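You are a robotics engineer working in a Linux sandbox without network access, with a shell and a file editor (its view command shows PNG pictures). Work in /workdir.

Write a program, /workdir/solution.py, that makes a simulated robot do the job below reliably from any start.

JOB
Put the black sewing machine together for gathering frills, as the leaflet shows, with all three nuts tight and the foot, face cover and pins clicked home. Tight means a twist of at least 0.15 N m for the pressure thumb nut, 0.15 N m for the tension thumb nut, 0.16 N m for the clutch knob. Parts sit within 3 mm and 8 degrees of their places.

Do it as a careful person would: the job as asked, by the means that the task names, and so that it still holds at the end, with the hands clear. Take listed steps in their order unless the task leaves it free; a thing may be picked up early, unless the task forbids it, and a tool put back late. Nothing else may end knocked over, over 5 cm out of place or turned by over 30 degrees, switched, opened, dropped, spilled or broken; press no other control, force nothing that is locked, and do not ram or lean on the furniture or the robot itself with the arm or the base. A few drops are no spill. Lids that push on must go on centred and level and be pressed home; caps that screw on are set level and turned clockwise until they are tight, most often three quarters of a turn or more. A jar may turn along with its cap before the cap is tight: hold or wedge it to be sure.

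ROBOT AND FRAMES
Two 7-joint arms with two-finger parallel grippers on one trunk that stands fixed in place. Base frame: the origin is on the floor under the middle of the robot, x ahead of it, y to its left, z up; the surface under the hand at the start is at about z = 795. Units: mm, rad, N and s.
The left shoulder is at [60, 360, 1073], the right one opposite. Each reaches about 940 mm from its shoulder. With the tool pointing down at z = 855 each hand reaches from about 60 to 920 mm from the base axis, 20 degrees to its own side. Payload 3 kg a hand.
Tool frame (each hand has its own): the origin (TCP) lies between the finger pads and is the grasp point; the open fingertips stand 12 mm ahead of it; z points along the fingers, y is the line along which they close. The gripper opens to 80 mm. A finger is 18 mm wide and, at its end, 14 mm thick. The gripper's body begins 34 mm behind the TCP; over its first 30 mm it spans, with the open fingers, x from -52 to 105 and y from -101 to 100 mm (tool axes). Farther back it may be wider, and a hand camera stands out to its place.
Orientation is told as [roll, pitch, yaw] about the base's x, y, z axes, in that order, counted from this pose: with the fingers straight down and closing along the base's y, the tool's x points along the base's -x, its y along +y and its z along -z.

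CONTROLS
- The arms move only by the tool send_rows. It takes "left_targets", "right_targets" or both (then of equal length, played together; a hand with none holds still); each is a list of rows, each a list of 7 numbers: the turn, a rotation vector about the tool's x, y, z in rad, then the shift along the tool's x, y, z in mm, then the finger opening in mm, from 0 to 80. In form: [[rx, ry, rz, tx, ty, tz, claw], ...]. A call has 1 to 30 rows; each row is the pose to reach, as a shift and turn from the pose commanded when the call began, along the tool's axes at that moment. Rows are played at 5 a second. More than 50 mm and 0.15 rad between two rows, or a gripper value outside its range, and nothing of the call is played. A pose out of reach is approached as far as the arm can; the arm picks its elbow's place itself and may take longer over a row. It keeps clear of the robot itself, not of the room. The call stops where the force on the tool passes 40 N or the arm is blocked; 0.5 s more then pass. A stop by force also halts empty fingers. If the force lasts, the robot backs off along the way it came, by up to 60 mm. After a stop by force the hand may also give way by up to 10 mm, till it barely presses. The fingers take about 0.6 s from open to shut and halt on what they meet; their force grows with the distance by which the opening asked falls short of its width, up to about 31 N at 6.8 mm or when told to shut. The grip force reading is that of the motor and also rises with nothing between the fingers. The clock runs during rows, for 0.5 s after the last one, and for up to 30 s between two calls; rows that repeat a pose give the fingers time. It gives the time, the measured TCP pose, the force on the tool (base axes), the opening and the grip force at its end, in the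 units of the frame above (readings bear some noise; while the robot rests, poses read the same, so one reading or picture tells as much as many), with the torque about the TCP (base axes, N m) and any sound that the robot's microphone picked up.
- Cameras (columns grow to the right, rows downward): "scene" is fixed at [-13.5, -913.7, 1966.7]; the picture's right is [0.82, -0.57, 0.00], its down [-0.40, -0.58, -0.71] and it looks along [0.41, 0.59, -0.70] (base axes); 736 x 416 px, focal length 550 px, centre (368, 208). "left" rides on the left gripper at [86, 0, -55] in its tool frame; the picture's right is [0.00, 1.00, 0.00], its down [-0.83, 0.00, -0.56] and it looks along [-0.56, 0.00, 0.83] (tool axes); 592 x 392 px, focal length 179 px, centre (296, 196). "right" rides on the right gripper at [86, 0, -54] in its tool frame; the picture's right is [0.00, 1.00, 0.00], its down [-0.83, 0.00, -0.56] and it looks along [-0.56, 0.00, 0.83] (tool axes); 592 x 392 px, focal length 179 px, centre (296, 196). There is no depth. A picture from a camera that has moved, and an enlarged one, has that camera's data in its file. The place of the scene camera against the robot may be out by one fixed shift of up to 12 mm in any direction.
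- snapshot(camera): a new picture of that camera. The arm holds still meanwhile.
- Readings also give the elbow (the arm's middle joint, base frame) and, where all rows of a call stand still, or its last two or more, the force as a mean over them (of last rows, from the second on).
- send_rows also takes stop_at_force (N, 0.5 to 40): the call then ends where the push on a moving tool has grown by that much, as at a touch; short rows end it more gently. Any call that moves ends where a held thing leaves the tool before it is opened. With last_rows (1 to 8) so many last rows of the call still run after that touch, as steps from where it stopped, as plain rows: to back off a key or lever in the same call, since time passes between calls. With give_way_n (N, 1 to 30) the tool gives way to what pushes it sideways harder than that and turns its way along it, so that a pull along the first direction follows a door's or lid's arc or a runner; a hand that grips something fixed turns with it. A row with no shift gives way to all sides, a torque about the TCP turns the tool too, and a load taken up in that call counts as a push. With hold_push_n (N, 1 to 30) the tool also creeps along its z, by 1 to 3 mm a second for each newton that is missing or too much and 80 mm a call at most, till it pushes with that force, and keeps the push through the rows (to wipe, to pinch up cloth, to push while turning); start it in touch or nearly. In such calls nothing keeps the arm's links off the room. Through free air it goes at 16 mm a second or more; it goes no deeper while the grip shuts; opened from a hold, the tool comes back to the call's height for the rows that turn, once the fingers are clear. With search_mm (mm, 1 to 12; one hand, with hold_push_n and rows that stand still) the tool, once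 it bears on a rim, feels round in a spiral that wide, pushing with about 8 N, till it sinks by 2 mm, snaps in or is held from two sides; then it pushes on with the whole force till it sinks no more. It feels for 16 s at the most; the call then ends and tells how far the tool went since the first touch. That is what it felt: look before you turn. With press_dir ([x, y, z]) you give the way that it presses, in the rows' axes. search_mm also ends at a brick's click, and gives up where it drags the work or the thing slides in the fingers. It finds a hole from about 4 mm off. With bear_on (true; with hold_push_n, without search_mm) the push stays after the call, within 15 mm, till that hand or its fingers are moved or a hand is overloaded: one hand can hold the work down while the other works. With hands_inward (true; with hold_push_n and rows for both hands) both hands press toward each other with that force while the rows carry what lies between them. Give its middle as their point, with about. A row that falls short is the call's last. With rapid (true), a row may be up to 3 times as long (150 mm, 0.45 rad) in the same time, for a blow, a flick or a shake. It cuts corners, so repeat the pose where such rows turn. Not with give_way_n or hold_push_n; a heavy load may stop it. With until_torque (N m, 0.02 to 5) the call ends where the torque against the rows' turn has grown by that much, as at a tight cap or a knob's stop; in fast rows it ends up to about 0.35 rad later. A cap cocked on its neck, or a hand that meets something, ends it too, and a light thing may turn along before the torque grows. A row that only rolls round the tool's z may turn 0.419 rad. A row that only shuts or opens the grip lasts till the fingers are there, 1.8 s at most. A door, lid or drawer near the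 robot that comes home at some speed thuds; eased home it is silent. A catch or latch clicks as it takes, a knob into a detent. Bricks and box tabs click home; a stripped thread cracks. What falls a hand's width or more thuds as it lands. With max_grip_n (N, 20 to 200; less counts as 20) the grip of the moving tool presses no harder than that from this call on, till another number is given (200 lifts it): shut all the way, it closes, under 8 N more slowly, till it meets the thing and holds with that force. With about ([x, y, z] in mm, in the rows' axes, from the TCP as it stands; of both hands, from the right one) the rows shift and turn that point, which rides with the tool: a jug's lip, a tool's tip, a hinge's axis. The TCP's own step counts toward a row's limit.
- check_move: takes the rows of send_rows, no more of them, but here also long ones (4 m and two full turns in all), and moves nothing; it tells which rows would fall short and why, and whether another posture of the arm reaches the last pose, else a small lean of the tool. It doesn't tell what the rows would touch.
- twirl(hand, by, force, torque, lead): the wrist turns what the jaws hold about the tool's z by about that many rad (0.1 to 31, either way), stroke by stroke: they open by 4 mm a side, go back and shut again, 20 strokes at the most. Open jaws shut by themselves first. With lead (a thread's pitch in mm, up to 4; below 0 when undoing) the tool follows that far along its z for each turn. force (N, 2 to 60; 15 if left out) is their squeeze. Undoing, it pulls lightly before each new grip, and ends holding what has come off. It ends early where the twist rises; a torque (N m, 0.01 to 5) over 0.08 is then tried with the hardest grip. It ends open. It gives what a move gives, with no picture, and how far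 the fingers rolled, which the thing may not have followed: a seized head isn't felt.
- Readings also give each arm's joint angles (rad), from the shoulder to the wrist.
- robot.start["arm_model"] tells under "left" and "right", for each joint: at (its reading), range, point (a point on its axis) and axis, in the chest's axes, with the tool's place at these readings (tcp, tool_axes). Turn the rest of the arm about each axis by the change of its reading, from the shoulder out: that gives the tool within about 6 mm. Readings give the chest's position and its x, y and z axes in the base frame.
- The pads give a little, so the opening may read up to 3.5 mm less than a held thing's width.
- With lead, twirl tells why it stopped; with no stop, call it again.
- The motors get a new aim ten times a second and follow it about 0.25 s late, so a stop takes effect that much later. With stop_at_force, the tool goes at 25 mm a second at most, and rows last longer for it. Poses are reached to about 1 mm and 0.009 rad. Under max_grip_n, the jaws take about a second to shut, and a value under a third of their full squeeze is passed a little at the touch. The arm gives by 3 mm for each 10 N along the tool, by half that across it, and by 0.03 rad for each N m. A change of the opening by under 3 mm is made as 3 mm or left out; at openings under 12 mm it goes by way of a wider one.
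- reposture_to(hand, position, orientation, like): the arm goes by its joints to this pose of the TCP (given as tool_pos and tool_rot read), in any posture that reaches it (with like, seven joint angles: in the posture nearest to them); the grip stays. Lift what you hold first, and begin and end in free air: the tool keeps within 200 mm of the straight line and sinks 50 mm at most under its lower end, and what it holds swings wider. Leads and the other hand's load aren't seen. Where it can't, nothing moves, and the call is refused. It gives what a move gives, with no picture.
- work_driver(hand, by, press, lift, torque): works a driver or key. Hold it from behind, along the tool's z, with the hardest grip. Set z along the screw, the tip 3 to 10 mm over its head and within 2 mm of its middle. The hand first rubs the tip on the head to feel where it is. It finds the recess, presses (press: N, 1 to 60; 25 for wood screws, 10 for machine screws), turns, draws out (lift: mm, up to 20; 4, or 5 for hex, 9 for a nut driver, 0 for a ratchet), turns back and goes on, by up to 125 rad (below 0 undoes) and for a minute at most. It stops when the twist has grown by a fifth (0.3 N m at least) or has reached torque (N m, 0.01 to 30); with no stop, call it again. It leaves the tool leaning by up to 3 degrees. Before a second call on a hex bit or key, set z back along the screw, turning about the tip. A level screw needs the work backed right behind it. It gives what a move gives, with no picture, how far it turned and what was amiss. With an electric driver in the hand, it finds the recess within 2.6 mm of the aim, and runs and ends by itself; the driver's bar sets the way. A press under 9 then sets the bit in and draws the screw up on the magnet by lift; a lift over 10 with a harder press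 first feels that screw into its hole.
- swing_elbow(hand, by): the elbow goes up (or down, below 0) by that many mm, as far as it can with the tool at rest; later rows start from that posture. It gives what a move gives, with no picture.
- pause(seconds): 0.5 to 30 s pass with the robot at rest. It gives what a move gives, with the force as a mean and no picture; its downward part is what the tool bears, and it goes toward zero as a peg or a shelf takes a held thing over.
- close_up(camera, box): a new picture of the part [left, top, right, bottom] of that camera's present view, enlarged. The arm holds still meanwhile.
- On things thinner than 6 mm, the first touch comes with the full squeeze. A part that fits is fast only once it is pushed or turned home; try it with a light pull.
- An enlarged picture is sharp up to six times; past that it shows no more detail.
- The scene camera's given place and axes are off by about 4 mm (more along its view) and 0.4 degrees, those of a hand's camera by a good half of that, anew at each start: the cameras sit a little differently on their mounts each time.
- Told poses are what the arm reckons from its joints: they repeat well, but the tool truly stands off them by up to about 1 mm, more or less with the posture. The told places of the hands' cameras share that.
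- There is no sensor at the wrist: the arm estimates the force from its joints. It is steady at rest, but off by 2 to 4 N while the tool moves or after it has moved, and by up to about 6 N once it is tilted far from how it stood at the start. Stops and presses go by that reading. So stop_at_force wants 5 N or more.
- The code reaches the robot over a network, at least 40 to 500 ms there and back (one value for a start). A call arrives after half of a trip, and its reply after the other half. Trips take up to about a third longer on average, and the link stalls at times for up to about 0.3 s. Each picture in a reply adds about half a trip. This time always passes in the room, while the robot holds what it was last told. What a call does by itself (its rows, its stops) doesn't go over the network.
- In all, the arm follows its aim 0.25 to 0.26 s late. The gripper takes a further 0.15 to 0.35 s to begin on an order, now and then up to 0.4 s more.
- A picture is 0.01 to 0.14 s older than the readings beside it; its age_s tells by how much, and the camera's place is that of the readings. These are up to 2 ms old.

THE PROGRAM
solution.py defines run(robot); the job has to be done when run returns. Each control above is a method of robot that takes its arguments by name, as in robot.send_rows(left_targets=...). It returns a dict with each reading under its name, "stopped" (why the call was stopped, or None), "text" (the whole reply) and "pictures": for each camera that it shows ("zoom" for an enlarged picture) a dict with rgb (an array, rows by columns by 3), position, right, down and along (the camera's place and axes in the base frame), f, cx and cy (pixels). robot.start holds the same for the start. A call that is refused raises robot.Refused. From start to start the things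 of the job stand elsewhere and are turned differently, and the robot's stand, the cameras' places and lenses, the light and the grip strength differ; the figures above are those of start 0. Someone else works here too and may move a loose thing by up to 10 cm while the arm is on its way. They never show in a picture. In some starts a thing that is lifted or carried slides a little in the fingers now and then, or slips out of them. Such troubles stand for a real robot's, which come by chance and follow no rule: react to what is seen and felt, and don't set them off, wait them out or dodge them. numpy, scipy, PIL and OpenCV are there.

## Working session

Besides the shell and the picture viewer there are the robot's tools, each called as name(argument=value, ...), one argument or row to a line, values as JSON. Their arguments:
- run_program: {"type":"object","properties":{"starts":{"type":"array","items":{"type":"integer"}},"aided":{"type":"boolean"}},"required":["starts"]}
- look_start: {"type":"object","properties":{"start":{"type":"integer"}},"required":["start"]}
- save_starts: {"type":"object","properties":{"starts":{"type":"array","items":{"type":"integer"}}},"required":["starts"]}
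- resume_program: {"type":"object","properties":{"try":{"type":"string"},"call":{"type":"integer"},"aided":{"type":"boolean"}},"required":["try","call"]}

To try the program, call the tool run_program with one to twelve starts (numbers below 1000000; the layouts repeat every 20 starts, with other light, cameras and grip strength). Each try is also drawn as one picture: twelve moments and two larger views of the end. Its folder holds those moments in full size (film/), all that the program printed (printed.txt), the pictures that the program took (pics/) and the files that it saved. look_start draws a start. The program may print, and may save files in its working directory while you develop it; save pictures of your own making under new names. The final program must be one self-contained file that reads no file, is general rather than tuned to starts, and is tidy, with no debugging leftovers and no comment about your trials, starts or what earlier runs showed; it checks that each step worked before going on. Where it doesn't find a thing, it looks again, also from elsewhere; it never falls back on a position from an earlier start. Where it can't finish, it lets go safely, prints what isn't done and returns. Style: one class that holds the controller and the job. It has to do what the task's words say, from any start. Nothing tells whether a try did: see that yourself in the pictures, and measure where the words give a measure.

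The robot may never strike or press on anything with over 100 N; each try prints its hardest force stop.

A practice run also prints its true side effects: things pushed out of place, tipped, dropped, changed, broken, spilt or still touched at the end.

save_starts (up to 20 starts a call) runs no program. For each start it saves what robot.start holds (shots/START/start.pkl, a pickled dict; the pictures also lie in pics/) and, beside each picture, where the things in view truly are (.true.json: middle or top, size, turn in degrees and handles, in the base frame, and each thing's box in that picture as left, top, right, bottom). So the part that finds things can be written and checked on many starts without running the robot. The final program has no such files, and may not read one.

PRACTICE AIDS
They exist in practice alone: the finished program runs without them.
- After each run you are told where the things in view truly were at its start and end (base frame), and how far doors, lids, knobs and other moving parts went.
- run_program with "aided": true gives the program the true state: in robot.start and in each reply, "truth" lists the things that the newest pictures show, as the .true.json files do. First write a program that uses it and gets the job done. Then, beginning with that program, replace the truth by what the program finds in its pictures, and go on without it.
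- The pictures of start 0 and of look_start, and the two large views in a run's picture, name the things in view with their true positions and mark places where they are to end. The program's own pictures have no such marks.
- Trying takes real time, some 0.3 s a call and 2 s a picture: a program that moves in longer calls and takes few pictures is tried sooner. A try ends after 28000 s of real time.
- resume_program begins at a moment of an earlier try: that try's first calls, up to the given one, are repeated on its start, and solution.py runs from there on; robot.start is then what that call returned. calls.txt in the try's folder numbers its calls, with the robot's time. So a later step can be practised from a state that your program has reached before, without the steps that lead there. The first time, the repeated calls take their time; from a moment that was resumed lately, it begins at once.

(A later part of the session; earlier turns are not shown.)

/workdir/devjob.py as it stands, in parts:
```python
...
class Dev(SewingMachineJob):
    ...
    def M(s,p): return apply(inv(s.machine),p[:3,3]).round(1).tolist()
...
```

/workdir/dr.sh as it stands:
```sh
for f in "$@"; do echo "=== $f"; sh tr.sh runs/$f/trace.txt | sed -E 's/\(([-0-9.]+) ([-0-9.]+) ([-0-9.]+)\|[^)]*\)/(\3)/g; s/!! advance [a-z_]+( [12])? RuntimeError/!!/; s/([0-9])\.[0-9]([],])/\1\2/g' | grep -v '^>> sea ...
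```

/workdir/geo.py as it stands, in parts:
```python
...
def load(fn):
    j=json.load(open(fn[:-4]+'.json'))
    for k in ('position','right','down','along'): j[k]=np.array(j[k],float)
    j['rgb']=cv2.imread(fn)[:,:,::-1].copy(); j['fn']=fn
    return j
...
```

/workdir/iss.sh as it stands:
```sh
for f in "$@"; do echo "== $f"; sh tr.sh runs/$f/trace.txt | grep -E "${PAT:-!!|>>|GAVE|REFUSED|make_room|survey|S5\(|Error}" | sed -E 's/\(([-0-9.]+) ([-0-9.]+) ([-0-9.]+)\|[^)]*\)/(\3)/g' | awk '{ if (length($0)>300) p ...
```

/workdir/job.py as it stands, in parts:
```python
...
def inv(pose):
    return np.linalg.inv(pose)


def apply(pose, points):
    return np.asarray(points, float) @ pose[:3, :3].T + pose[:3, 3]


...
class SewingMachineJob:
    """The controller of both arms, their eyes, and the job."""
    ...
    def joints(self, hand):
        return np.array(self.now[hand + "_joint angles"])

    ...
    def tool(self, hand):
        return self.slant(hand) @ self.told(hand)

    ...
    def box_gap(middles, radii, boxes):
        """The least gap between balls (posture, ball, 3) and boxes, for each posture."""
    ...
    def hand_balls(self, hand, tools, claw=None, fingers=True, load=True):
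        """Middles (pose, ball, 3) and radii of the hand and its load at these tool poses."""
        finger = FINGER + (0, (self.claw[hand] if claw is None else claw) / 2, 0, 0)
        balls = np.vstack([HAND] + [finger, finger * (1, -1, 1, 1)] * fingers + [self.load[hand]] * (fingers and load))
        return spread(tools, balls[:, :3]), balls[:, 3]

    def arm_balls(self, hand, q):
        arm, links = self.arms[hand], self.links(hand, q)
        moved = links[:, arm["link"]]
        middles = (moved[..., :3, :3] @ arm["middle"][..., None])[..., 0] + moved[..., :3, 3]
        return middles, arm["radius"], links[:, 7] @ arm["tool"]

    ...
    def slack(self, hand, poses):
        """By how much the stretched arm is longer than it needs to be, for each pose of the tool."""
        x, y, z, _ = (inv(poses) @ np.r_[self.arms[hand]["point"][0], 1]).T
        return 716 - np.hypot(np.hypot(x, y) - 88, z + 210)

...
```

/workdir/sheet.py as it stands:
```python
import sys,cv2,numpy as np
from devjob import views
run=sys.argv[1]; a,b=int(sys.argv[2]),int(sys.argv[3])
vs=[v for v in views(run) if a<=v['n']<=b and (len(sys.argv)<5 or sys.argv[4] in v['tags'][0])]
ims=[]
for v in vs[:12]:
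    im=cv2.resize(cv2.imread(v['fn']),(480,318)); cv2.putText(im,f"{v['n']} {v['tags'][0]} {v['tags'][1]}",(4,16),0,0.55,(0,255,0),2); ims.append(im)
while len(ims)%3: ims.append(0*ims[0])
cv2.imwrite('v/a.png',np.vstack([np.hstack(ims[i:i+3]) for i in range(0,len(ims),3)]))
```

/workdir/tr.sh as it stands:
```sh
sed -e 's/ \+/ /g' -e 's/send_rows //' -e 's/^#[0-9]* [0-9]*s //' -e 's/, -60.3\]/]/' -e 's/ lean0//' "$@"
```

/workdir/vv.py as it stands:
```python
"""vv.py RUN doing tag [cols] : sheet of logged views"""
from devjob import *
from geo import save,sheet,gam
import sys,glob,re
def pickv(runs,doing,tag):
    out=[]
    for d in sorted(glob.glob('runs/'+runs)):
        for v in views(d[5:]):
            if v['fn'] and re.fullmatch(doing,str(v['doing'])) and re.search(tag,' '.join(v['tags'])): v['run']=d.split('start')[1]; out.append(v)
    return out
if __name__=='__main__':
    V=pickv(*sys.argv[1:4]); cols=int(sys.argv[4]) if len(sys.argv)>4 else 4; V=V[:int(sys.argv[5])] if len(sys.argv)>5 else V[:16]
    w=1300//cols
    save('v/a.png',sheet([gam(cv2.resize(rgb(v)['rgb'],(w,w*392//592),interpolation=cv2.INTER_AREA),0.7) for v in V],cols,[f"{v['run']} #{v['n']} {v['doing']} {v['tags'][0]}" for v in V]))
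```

View /workdir/v/a.png

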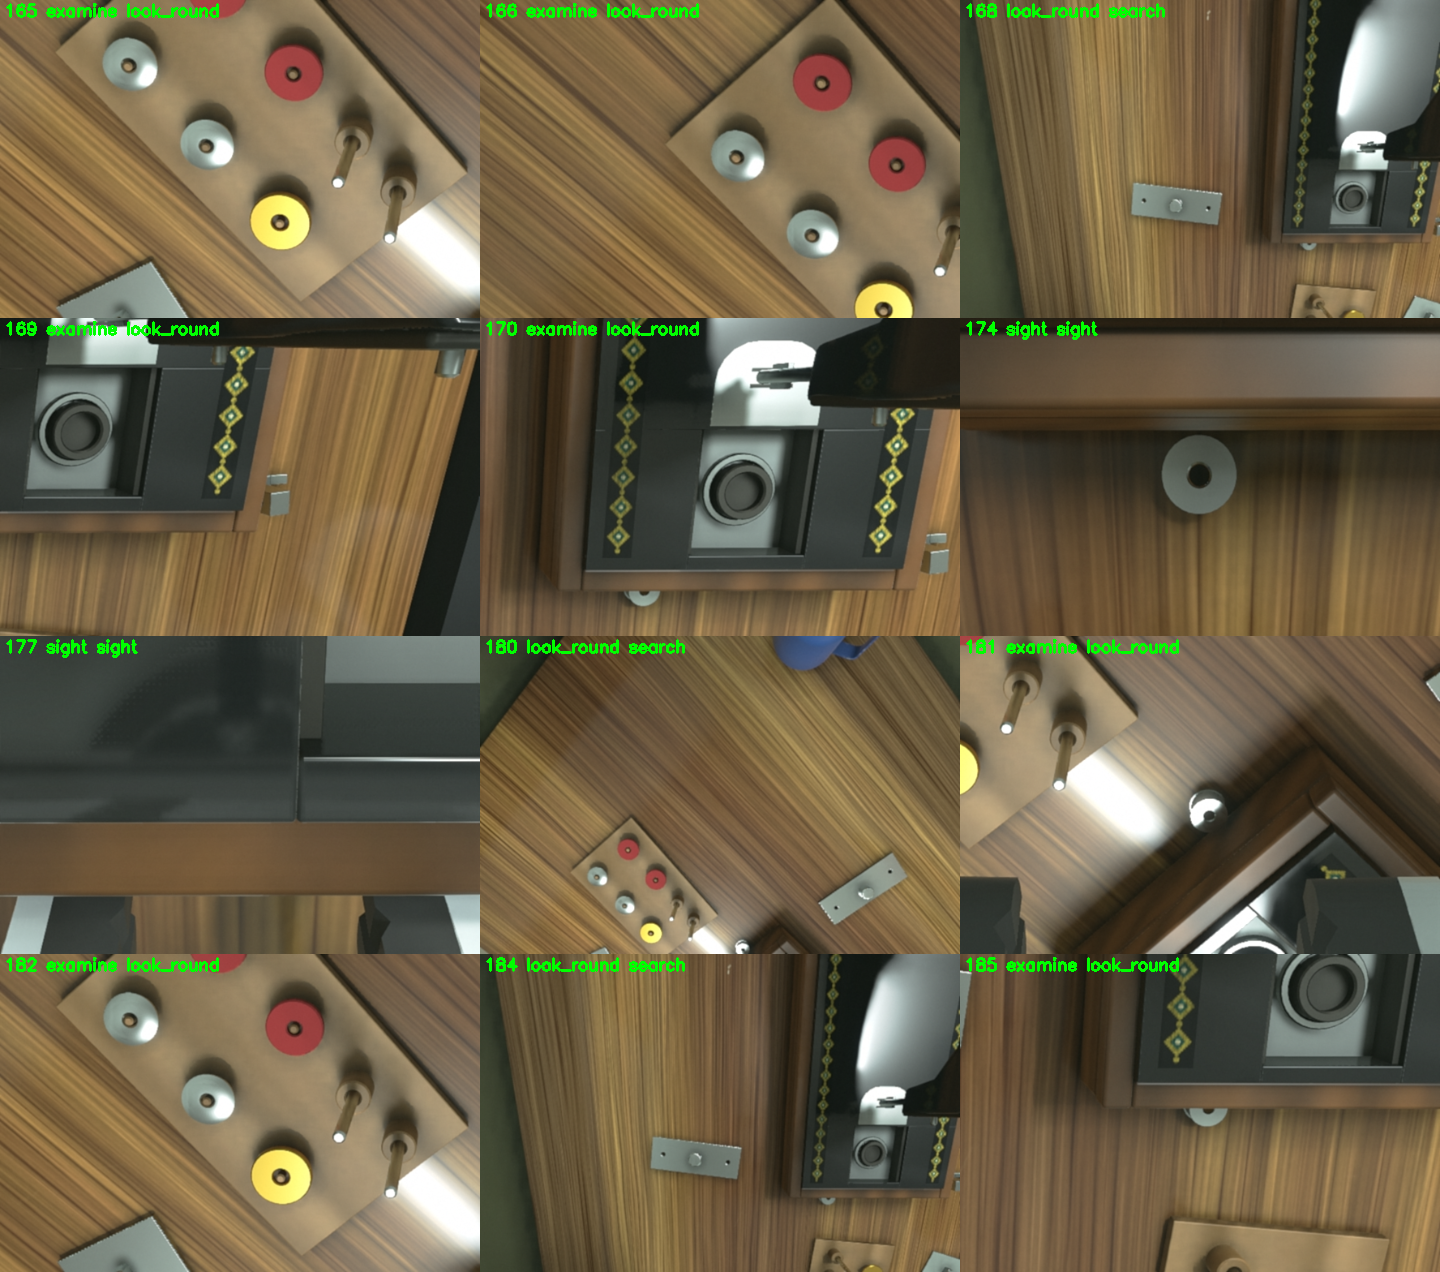

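```bash
cd /workdir; cat lg2.py; python lg2.py 026_start223 147 162 | cut -c1-250; python sheet.py 026_start223 144 166
```

```text
from job import *
import pickle,sys,glob
d=glob.glob('runs/'+sys.argv[1])[0]; M=pickle.load(open(d+'/map.pkl','rb'))['machine']; a,b=int(sys.argv[2]),int(sys.argv[3]); f=open(d+'/log.pkl','rb')
while True:
    try: n,name,kw,r=pickle.load(f)
    except EOFError: break
    if a<=n<=b and name!='close_up':
        h=kw.get('hand') or ('left' if 'left_targets' in kw else 'right')
        print(n,r['time'],name[:5],h[0],len(kw.get(h+'_targets',[])),apply(inv(M),r[h+'_tool_pos']).round(1).tolist(),'F',r[h+'_ft_force'],'o',r[h+'_opening'],r[h+'_gripper_force'],(r['stopped'] or '').replace('the force on the tool ','')[:60],r.get('heard',''),*[f'{k[:6]}={v}' for k,v in kw.items() if k in('stop_at_force','hold_push_n','search_mm')])
148 304.3 send_ l 2 [145.5, 134.7, 289.6] F [1.8, -0.4, -0.5] o 34.6 0.2  
149 306.6 repos l 0 [148.5, 90.7, 38.6] F [1.7, -1.3, 1.8] o 34.6 0.0  
150 307.7 send_ l 1 [130.0, 106.2, 39.1] F [1.7, -0.6, -0.9] o 34.6 0.1  
152 309.1 send_ l 1 [147.9, 90.7, 38.6] F [2.7, -1.7, 1.1] o 34.6 0.0  
153 310.1 send_ l 2 [146.8, 90.0, -7.0] F [2.2, 0.9, 2.0] o 34.6 0.0  
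155 312.9 send_ l 9 [146.7, 90.1, -40.0] F [2.0, 0.5, 1.7] o 34.6 0.0   stop_a=10
156 313.8 send_ l 1 [146.5, 90.4, -40.1] F [2.2, -0.2, 2.1] o 34.6 0.1  
157 315.8 send_ l 5 [147.1, 91.0, -40.2] F [0.9, 0.1, 2.8] o 34.6 0.0 stopped in row 5 (left hand): changed by as much as was aske  stop_a=6
158 316.6 send_ l 1 [147.1, 91.0, -40.2] F [1.3, 0.3, 2.3] o 34.6 0.0  
159 318.1 send_ l 2 [148.0, 91.6, -37.0] F [1.5, 1.2, 5.3] o 0.0 25.1  
160 320.0 send_ l 2 [147.8, 91.5, -37.0] F [1.5, -0.4, 0.6] o 33.1 0.1  
161 323.7 send_ l 10 [145.7, 89.8, 34.3] F [2.3, -0.5, -1.3] o 33.1 0.0   stop_a=25
162 325.8 repos l 0 [145.8, 134.9, 289.9] F [2.4, -0.3, 0.5] o 33.1 0.0  
```

View /workdir/v/a.png

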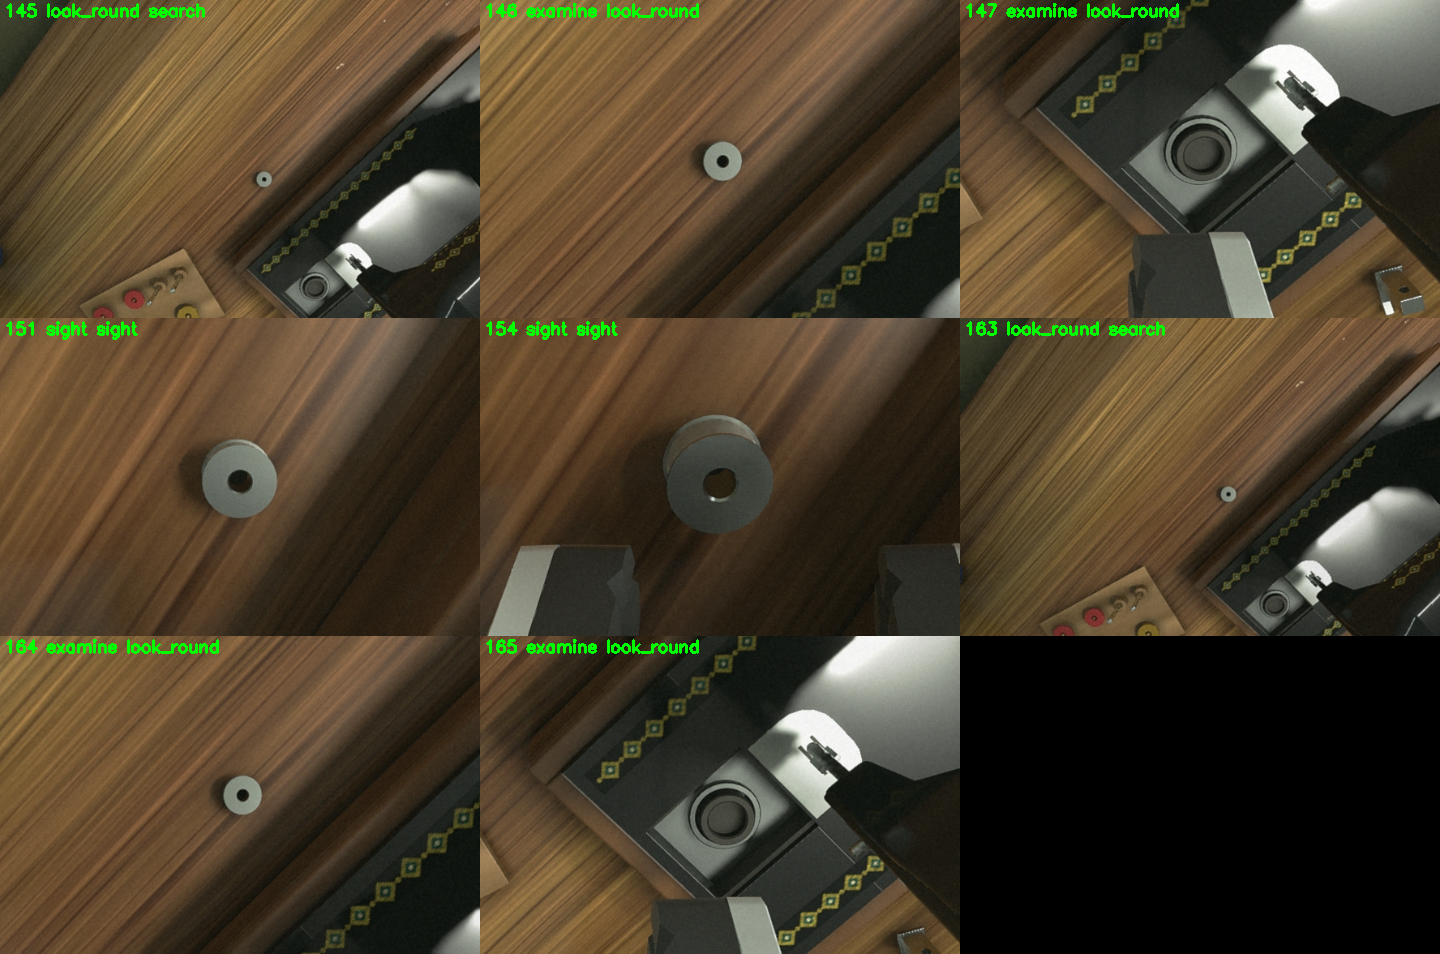

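```bash
cd /workdir; sh iss.sh 026_start230 026_start224 026_start231 | cut -c1-260; sh dr.sh 026_start220 | sed -n '/pick pressure_nut/,/pick wheel/p'; sh iss.sh 026_start220 | tail -5
```

```text
== 026_start230
survey [440.4 70.9 799.8] missing [] low {}
!! advance plate RuntimeError it slipped out of the fingers
>> search plate [-84.6, 471.1, 19.4]
>> found plate [-86.3, 469.5] 0.93 
!! advance cover RuntimeError it is not where it was
>> search cover [-155.3, 341.1]
>> found cover [-129.8, 264.6] 0.96 
>> right the force on the tool passed its limit at 40 N (th [-175.4, -235.2, -47.7]
!! advance tension_nut RuntimeError it slipped out of the fingers
>> search tension_nut [225.0, 5.1, 7.9]
>> found tension_nut [226.4, 5.9] 0.92 
>> end 20 wall 2394 cpu 122
== 026_start224
survey [639.8 -29.1 800.2] missing [] low {}
>> end 20 wall 2274 cpu 94
== 026_start231
survey [540.7 271.9 800.5] missing [] low {}
>> seen_seated case False
>> doubted case done
 REFUSED reposture_to it found no way there; nothing left [-1.75 0.36 1.45 2.54 -0.01 0.79 -1.52] [-1.76 -0.25 1.52 2.84 1.3 0.46 -2.08]
>> seen_seated plate False
>> doubted plate done
!! advance cover RuntimeError the right arm has no free way back
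 REFUSED reposture_to it found no way there; nothing right [ 0.4 -1.16 0.07 2.07 0.46 1.8 0.35] [ 0.67 -0.58 -0.04 1.84 0.23 1.64 0.6 ]
 REFUSED reposture_to it found no way there; nothing right [ 0.48 -0.98 0.04 2.01 0.39 1.75 0.42] [ 0.67 -0.58 -0.04 1.84 0.23 1.64 0.6 ]
 REFUSED reposture_to it found no way there; nothing right [ 0.41 -1.15 0.06 2.07 0.45 1.8 0.35] [ 0.52 -0.87 0.02 1.96 0.35 1.72 0.47]
!! advance disc 1 RuntimeError it slipped out of the fingers
>> search disc 1 [-124.6, -260.2, -13.8]
>> found disc [-120.6, -265.5] 0.91 
 REFUSED reposture_to it found no way there; nothing right [ 0.43 0.16 0.24 2.32 -0.18 0.67 -0.08] [-0. -0.9 0. 2.2 0. 1.8 0. ]
!! advance tension_nut RuntimeError it slipped out of the fingers
>> search tension_nut [-232.5, -301.8, 14.8]
>> found tension_nut [-232.2, -300.7] 0.93 
fit tension_nut r stop(14.9) S3(14.6) stop(14.6) S5(13.5) stop(13.5) stop(13.6) S3(13.4) stop(13.4) stop(15.9) S3(13.6) stop(13.6) stop(15.9) S3(13.0) stop(13.0) stop(18.9) S3(12.2) stop(12.2)
!! advance tension_nut RuntimeError it does not go in
!! advance reel 1 RuntimeError this is the lighter reel
>> end 20 wall 3002 cpu 195
pick pressure_nut r lean15 [23, -262] [0.74 0.5 38d] [0.65 0.2 50d] o 23.4
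put pressure_nut [-200, -59] [0.69 1.2 18d]
pick pressure_nut l [-200, -59] [0.96 0.2 0d] [0.70 0.4 40d] o 23.8
!! it slipped out of the fingers
>> found pressure_nut [-123, -8] 0.81 
pick pressure_nut l [-123, -8] [0.69 1.2 0d] o 38.0
!! it is not where it was
>> found pressure_nut [-124, -8] 0.76 
pick pressure_nut l [-124, -8] [0.70 1.4 0d] o 38.0
!! it is not where it was
>> found pressure_nut [-124, -8] 0.75 
pick pressure_nut l [-124, -8] [0.68 1.3 0d] o 38.0
!! it is not where it was
>> found pressure_nut [-124, -8] 0.79 
pick pressure_nut l [-124, -8] [0.70 1.0 0d] o 38.0
!! it is not where it was
>> found pressure_nut [-124, -8] 0.82 
pick pressure_nut l [-124, -8] [0.68 1.0 0d] o 38.0
!! it is not where it was
>> found pressure_nut [-124, -8] 0.79 
pick pressure_nut l [-124, -8] [0.67 1.5 0d] o 38.0
!! it is not where it was
>> found lying pressure_nut [-217, 284] 0.58 
pick pressure_nut r lean42 [-217, 284] o 37.6
!! it is not where it was
>> found lying pressure_nut [-217, 284] 0.58 
pick pressure_nut r lean42 [-217, 284] o 37.6
!! it is not where it was
>> found lying pressure_nut [-74, 10, 0] 0.32 
pick pressure_nut r lean79 [-74, 10, 0] o 30.0
!! the fingers did not get it
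>> found lying pressure_nut [-60, 6, 0] 0.3 
pick pressure_nut r lean20 [-60, 6, 0] o 38.0
!! the fingers did not get it
>> found lying pressure_nut [-124, -7] 0.53 
pick pressure_nut r lean30 [-124, -7] [0.89 1.1 0d] [0.89 0.3 7d] o 23.4
put pressure_nut [-193, -59] [0.34 5.7 30d]
pick pressure_nut l [-193, -59] [0.31 1.7 7d] [0.32 5.1 40d] o 38.0
!! it is not quite where it seemed to be
pick pressure_nut l [-194, -63] [0.32 4.2 7d] [0.32 4.1 40d] o 38.0
!! it is not quite where it seemed to be
pick pressure_nut l [-195, -62] [0.32 4.4 7d] o 38.0
!! it is not where it was
>> found lying pressure_nut [-196, -59] 0.76 
pick pressure_nut l lean30 [-196, -59] [0.88 2.4 0d] [0.91 1.6 9d] o 23.4
put pressure_nut [-197, -61] [0.70 2.6 31d]
pick pressure_nut l [-197, -61] [0.96 0.7 0d] [0.74 0.3 40d] o 23.8
fit pressure_nut l free(6.5) T12.5(4.9) T12.5(2.6) T12.5(0.1) T0.2(0.1) free(1.5) U(stop roll -0.01 M -0.03>0.13) free(36.2)
pick wheel r [-80, -326] [0.76 0.0 18d] [0.62 0.5 35d] o 32.7
>> found lying pressure_nut [-196.1, -59.6] 0.76 
!! advance washer RuntimeError it slipped out of the fingers
>> search washer [91.0, 310.3, 35.9]
>> found washer [91.8, 309.0, -44.1] 0.97 
>> end 20 wall 3283 cpu 335
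```

```bash
cd /workdir; sh tr.sh runs/026_start231/trace.txt | head -22 | cut -c1-220; grep -n "pressure_nut" runs/026_start220/trace.txt | head -8 | cut -c1-120; python sheet.py 026_start231 0 260 seen_seated; cp v/a.png v/b.png; python vv.py 026_start220 pressure_nut '^sight' 4 20
```

```text
survey [540.7 271.9 800.5] missing [] low {}
pick case l lean20 [-210.6, 55.8] [0.60 0.9 28d] [0.52 0.6 55d] o 29.6
>> seen_seated case False
>> doubted case done
fit case l stop(-0.2 1.0 0.9|-1 0 2) free(0.5 0.8 29.6|-2 -1 -0)
pick bobbin l lean15 [-56.8, 356.9] [0.78 0.7 17d] [0.88 0.2 50d] o 18.2
fit bobbin l stop(-0.3 0.1 1.5|-1 -1 -0) free(-0.7 -0.3 31.2|-1 1 -1)
pick plate l lean15 [-157.3, 212.6] [0.88 1.0 18d] [0.64 0.3 50d] o 7.2
 REFUSED reposture_to it found no way there; nothing left [-1.75 0.36 1.45 2.54 -0.01 0.79 -1.52] [-1.76 -0.25 1.52 2.84 1.3 0.46 -2.08]
>> seen_seated plate False
>> doubted plate done
fit plate l stop(-0.2 -0.6 3.2|-0 -0 -1) S3(2.1 0.7 -0.2|-2 -1 -0) free(2.3 0.8 -0.5|-3 -0 6) free(0.8 -1.2 25.1|-1 1 -1)
pick foot r lean18 [-144.0, 61.3] [0.77 1.9 13d] [0.64 0.4 47d] o 13.4
put foot [-77.0, 123.0, 0.0] [0.70 3.1 36d]
pick foot r lean58 [-77.0, 123.0, 0.0] o 13.0
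fit foot r stop(-9.7 -1.3 0.1|-3 4 1) S3(-1.7 -1.7 0.2|-2 3 0) free(-44.5 -0.9 0.1|0 4 2) free(-70.6 0.3 22.2|2 3 1) free(-9.6 1.0 -0.8|-5 2 1) P(-7.9 1.9 -0.9|-27 -10 2)snap free(-35.4 -1.4 0.5|1 3 2) free(-69.4 -0.5 21
pick cover l [-77.4, 441.3] o 31.4
!! advance cover RuntimeError the right arm has no free way back
 REFUSED reposture_to it found no way there; nothing right [ 0.4 -1.16 0.07 2.07 0.46 1.8 0.35] [ 0.67 -0.58 -0.04 1.84 0.23 1.64 0.6 ]
 REFUSED reposture_to it found no way there; nothing right [ 0.48 -0.98 0.04 2.01 0.39 1.75 0.42] [ 0.67 -0.58 -0.04 1.84 0.23 1.64 0.6 ]
 REFUSED reposture_to it found no way there; nothing right [ 0.41 -1.15 0.06 2.07 0.45 1.8 0.35] [ 0.52 -0.87 0.02 1.96 0.35 1.72 0.47]
pick cover l [-77.4, 441.3] [0.81 0.2 0d] [0.83 0.4 39d] o 17.0
28:#449 919s pick pressure_nut r lean15 [23.9, -262.2, -60.3] [0.74 0.5 38d] [0.65 0.2 50d] o 23.4
29:#467 949s    put pressure_nut [-200.5, -59.9, -60.3] [0.69 1.2 18d]
30:#483 973s pick pressure_nut l lean0 [-200.5, -59.9, -60.3] [0.96 0.2 0d] [0.70 0.4 40d] o 23.8
31:#485 977s !! advance pressure_nut RuntimeError it slipped out of the fingers
32:#485 977s >> search pressure_nut [-108.9, -45.4, 136.4]
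33:#490 984s >> found pressure_nut [-123.9, -8.7, -60.3] 0.81 
34:#499 1004s pick pressure_nut l lean0 [-123.9, -8.7, -60.3] [0.69 1.2 0d] o 38.0
35:#499 1004s !! advance pressure_nut RuntimeError it is not where it was
```

View /workdir/v/b.png

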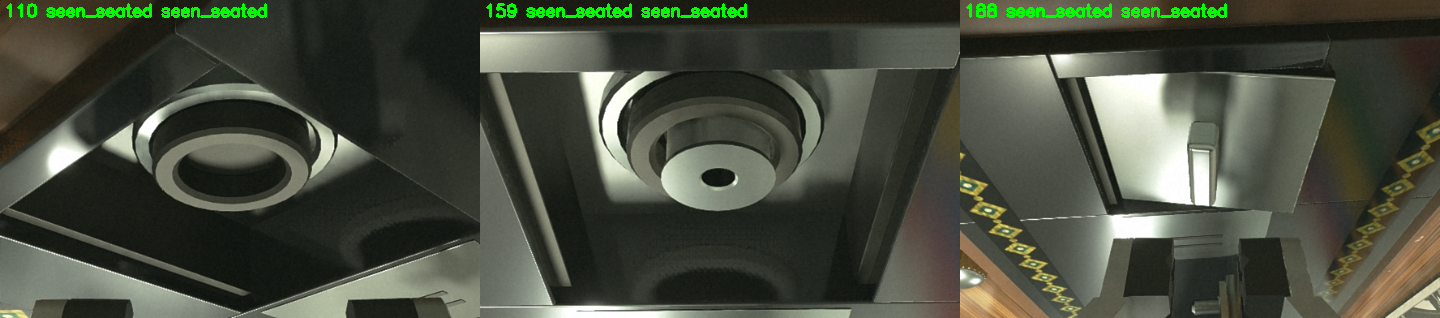

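View /workdir/v/a.png

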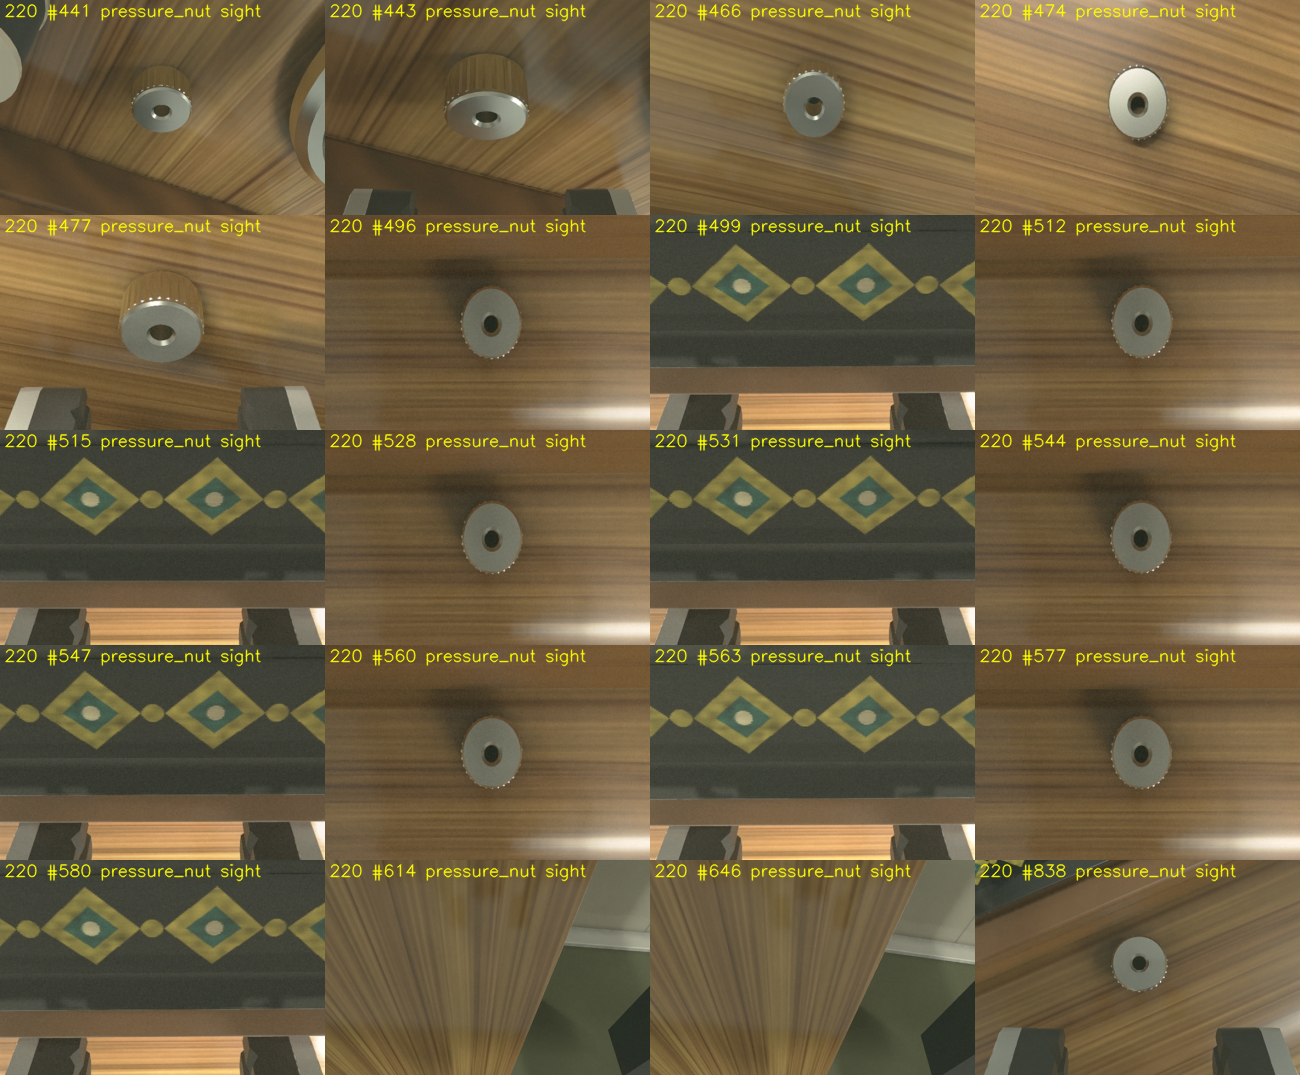

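```bash
cd /workdir; cat t_b3.py stub.py; cat > t_c3.py <<'EOF'
from devjob import *
import glob
from stub import *
run='026_start223'
S=pickle.load(open(f'runs/{run}/map.pkl','rb'))
st=pickle.load(open(glob.glob('shots/*/start.pkl')[0],'rb'))
f=open(f'runs/{run}/log.pkl','rb'); L={}
while True:
    try: n,name,kw,r=pickle.load(f); L[n]=(name,kw,r)
    except EOFError: break
class R: start=st
J=SewingMachineJob(R()); J.__dict__.update(S)
for n in (155,156,157,158,159,160):
    J.now=L[n][2]; T=J.tool('left'); M=inv(J.machine)@T
    print(n,M[:3,3].round(1),'x',M[:3,0].round(2),'y',M[:3,1].round(2),'z',M[:3,2].round(2),J.joints('left'),'slack',J.slack('left',T), np.round(L[n][1]['left_targets'][-1],2), J.now['left_moment'])
J.now=L[157][2]; T=J.tool('left')
b,r=J.hand_balls('left',[T],34.6)
g=[J.box_gap(b[:,k:k+1],r[k:k+1],J.fixed['machine'])[0] for k in range(len(r))]
for k in np.argsort(g)[:6]: print(k,round(g[k],1),apply(inv(T),b[0,k]).round(),r[k],apply(inv(J.machine),b[0,k]).round())
b,r,_=J.arm_balls('left',J.joints('left'))
g=[J.box_gap(b[:,k:k+1],r[k:k+1],J.fixed['machine'])[0] for k in range(len(r))]
for k in np.argsort(g)[:4]: print(k,round(g[k],1),r[k],apply(inv(J.machine),b[0,k]).round())
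print(J.arms['left']['limits'])
print(L[157][2]['text'])
EOF
python t_c3.py
```

```text
from fake import *
import time
np.set_printoptions(precision=2,suppress=True,linewidth=200)
F=Fake(3); J=F.J; J.__dict__.update(pickle.load(open('runs/025_start223/map.pkl','rb'))); J.place_tray(); J.parts.pop('reel 2')
name='bobbin'; pose=J.parts[name]['pose']
for hand in HANDS:
  for k in range(3):
    n=len(J.found[hand]); H=J.awkward_holds(hand,name)
    for hold,q in zip(H,J.found[hand][n:]):
        T=(pose@hold)[None]; low,high=J.arms[hand]['limits']; arm,radii,_=J.arm_balls(hand,q); link=J.arms[hand]['link']
        g=[J.box_gap(arm[:,[i]],radii[[i]],J.obstacles())[0] for i in range(len(link)) if link[i]>3]
        print(hand,T[0,:3,2],T[0,:3,1],'body',J.box_gap(*J.hand_balls(hand,T,fingers=False),J.obstacles()),'gap',J.gap(hand,q,False),'slack',J.slack(hand,T),'lim',np.minimum(q-low,high-q).min().round(2),q,np.round(g),round(J.plan_pick(hand,name,hold)[0],1))
    break
  break
Mi=inv(J.machine); q=J.found['left'][-1]; arm,radii,T=J.arm_balls('left',q)
for i in range(len(radii)):
    if link[i]>3: print(link[i],apply(Mi,arm[0,i]).round(),radii[i],[round(J.box_gap(arm[:,[i]],radii[[i]],[b])[0]) for b in J.fixed['machine'][:9]])
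B,r=J.hand_balls('left',T,fingers=False)
for i in range(len(r)):
    g=J.box_gap(B[:,[i]],r[[i]],J.obstacles())[0]
    if g<8: print(HAND[i],apply(Mi,B[0,i]).round(),round(g,1))
print(J.arms['left']['limits'])
import sys; sys.path.append('/workdir')
from devjob import *
def run(robot):
    begin(Dev,robot,0).work()
155 [147.6  90.3 -38.8] x [ 0.6  -0.73  0.32] y [-0.8  -0.57  0.2 ] z [ 0.03 -0.38 -0.92] [-0.12  1.55  1.1   0.92 -0.93  0.95 -3.47] slack 20.546961017574972 [ -0.     0.     0.   -10.46  -6.76  30.56  33.  ] [0.09, 0.3, -0.09]
156 [147.4  90.6 -38.9] x [ 0.6  -0.73  0.31] y [-0.8  -0.57  0.21] z [ 0.03 -0.37 -0.93] [-0.11  1.55  1.1   0.91 -0.93  0.96 -3.48] slack 19.491668011550928 [-0.   -0.   -0.   -0.14 -0.19 -0.09 33.  ] [0.15, 0.26, -0.16]
157 [148.   91.2 -39. ] x [ 0.6  -0.73  0.31] y [-0.8  -0.57  0.2 ] z [ 0.03 -0.37 -0.93] [-0.11  1.55  1.1   0.91 -0.93  0.96 -3.48] slack 19.340797019728484 [-0.    0.    0.   -0.95 -0.62  2.78 33.  ] [0.14, 0.23, -0.14]
158 [148.   91.2 -39. ] x [ 0.6  -0.73  0.31] y [-0.8  -0.57  0.2 ] z [ 0.03 -0.37 -0.93] [-0.11  1.55  1.1   0.91 -0.93  0.96 -3.48] slack 19.34220372187633 [-0.    0.    0.    0.28  0.19 -0.83 33.  ] [0.12, 0.23, -0.14]
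159 [148.9  91.8 -35.8] x [ 0.6  -0.73  0.31] y [-0.8  -0.57  0.2 ] z [ 0.03 -0.37 -0.93] [-0.11  1.55  1.1   0.91 -0.93  0.96 -3.48] slack 19.58225370189473 [0. 0. 0. 0. 0. 0. 0.] [0.16, 0.22, -0.17]
160 [148.7  91.7 -35.8] x [ 0.6  -0.73  0.31] y [-0.8  -0.57  0.2 ] z [ 0.03 -0.37 -0.93] [-0.11  1.55  1.1   0.91 -0.92  0.96 -3.48] slack 19.463876427522337 [ 0.  0.  0.  0.  0.  0. 33.] [0.17, 0.28, -0.19]
29 1.6 [-40.   7. -54.] 14.0 [117. 137.   0.]
21 4.0 [  0.  62. -52.] 19.0 [97. 75. 22.]
18 6.4 [  0.  42. -52.] 19.0 [113.  87.  18.]
48 7.1 [  0.  35. -27.] 10.0 [119.  81.  -7.]
24 7.2 [  0.  83. -52.] 19.0 [80. 63. 26.]
30 10.5 [-40.   7. -70.] 14.0 [116. 143.  15.]
19 6.3 50 [ 27. 154. 155.]
18 36.7 50 [ 47. 181. 144.]
16 61.7 36 [-12. 196. 174.]
17 73.4 50 [ 69. 213. 133.]
[[-2.86 -1.73 -2.86  0.1  -2.86 -0.58 -3.65]
 [ 2.86  1.73  2.86  3.04  2.86  3.12  2.08]]
time: 315.8
left_tool_pos: [787.4, 10.8, 760.2]
left_tool_rot: [0.218, 0.316, 2.258]
left_ft_force: [0.9, 0.1, 2.8]
left_moment: [0.14, 0.23, -0.14]
left_opening: 34.6
left_gripper_force: 0.0
left_joint angles: [-0.11, 1.55, 1.096, 0.908, -0.927, 0.96, -3.477]
left_elbow: [382.9, 322.0, 1042.1]
right_tool_pos: [308.2, -360.1, 1313.2]
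right_tool_rot: [0.002, -0.04, 0.004]
right_ft_force: [2.5, 0.9, 1.7]
right_moment: [-0.01, 0.05, 0.12]
right_opening: 39.9
right_gripper_force: 0.1
right_joint angles: [0.007, -0.899, -0.003, 2.199, -0.002, 1.801, 0.0]
right_elbow: [-136.0, -361.8, 1333.9]
left joints allow a turn about the tool's z of: [0.175, -5.934]
chest position: [-0.1, -0.0, 1073.0]
chest axes: [[1.0, 0.0, 0.0], [0.0, 1.0, 0.0], [0.0, 0.0, 1.0]]
stopped in row 5 (left hand): the force on the tool changed by as much as was asked; the commanded pose now lies on the row's line, as far along as the tool got
```

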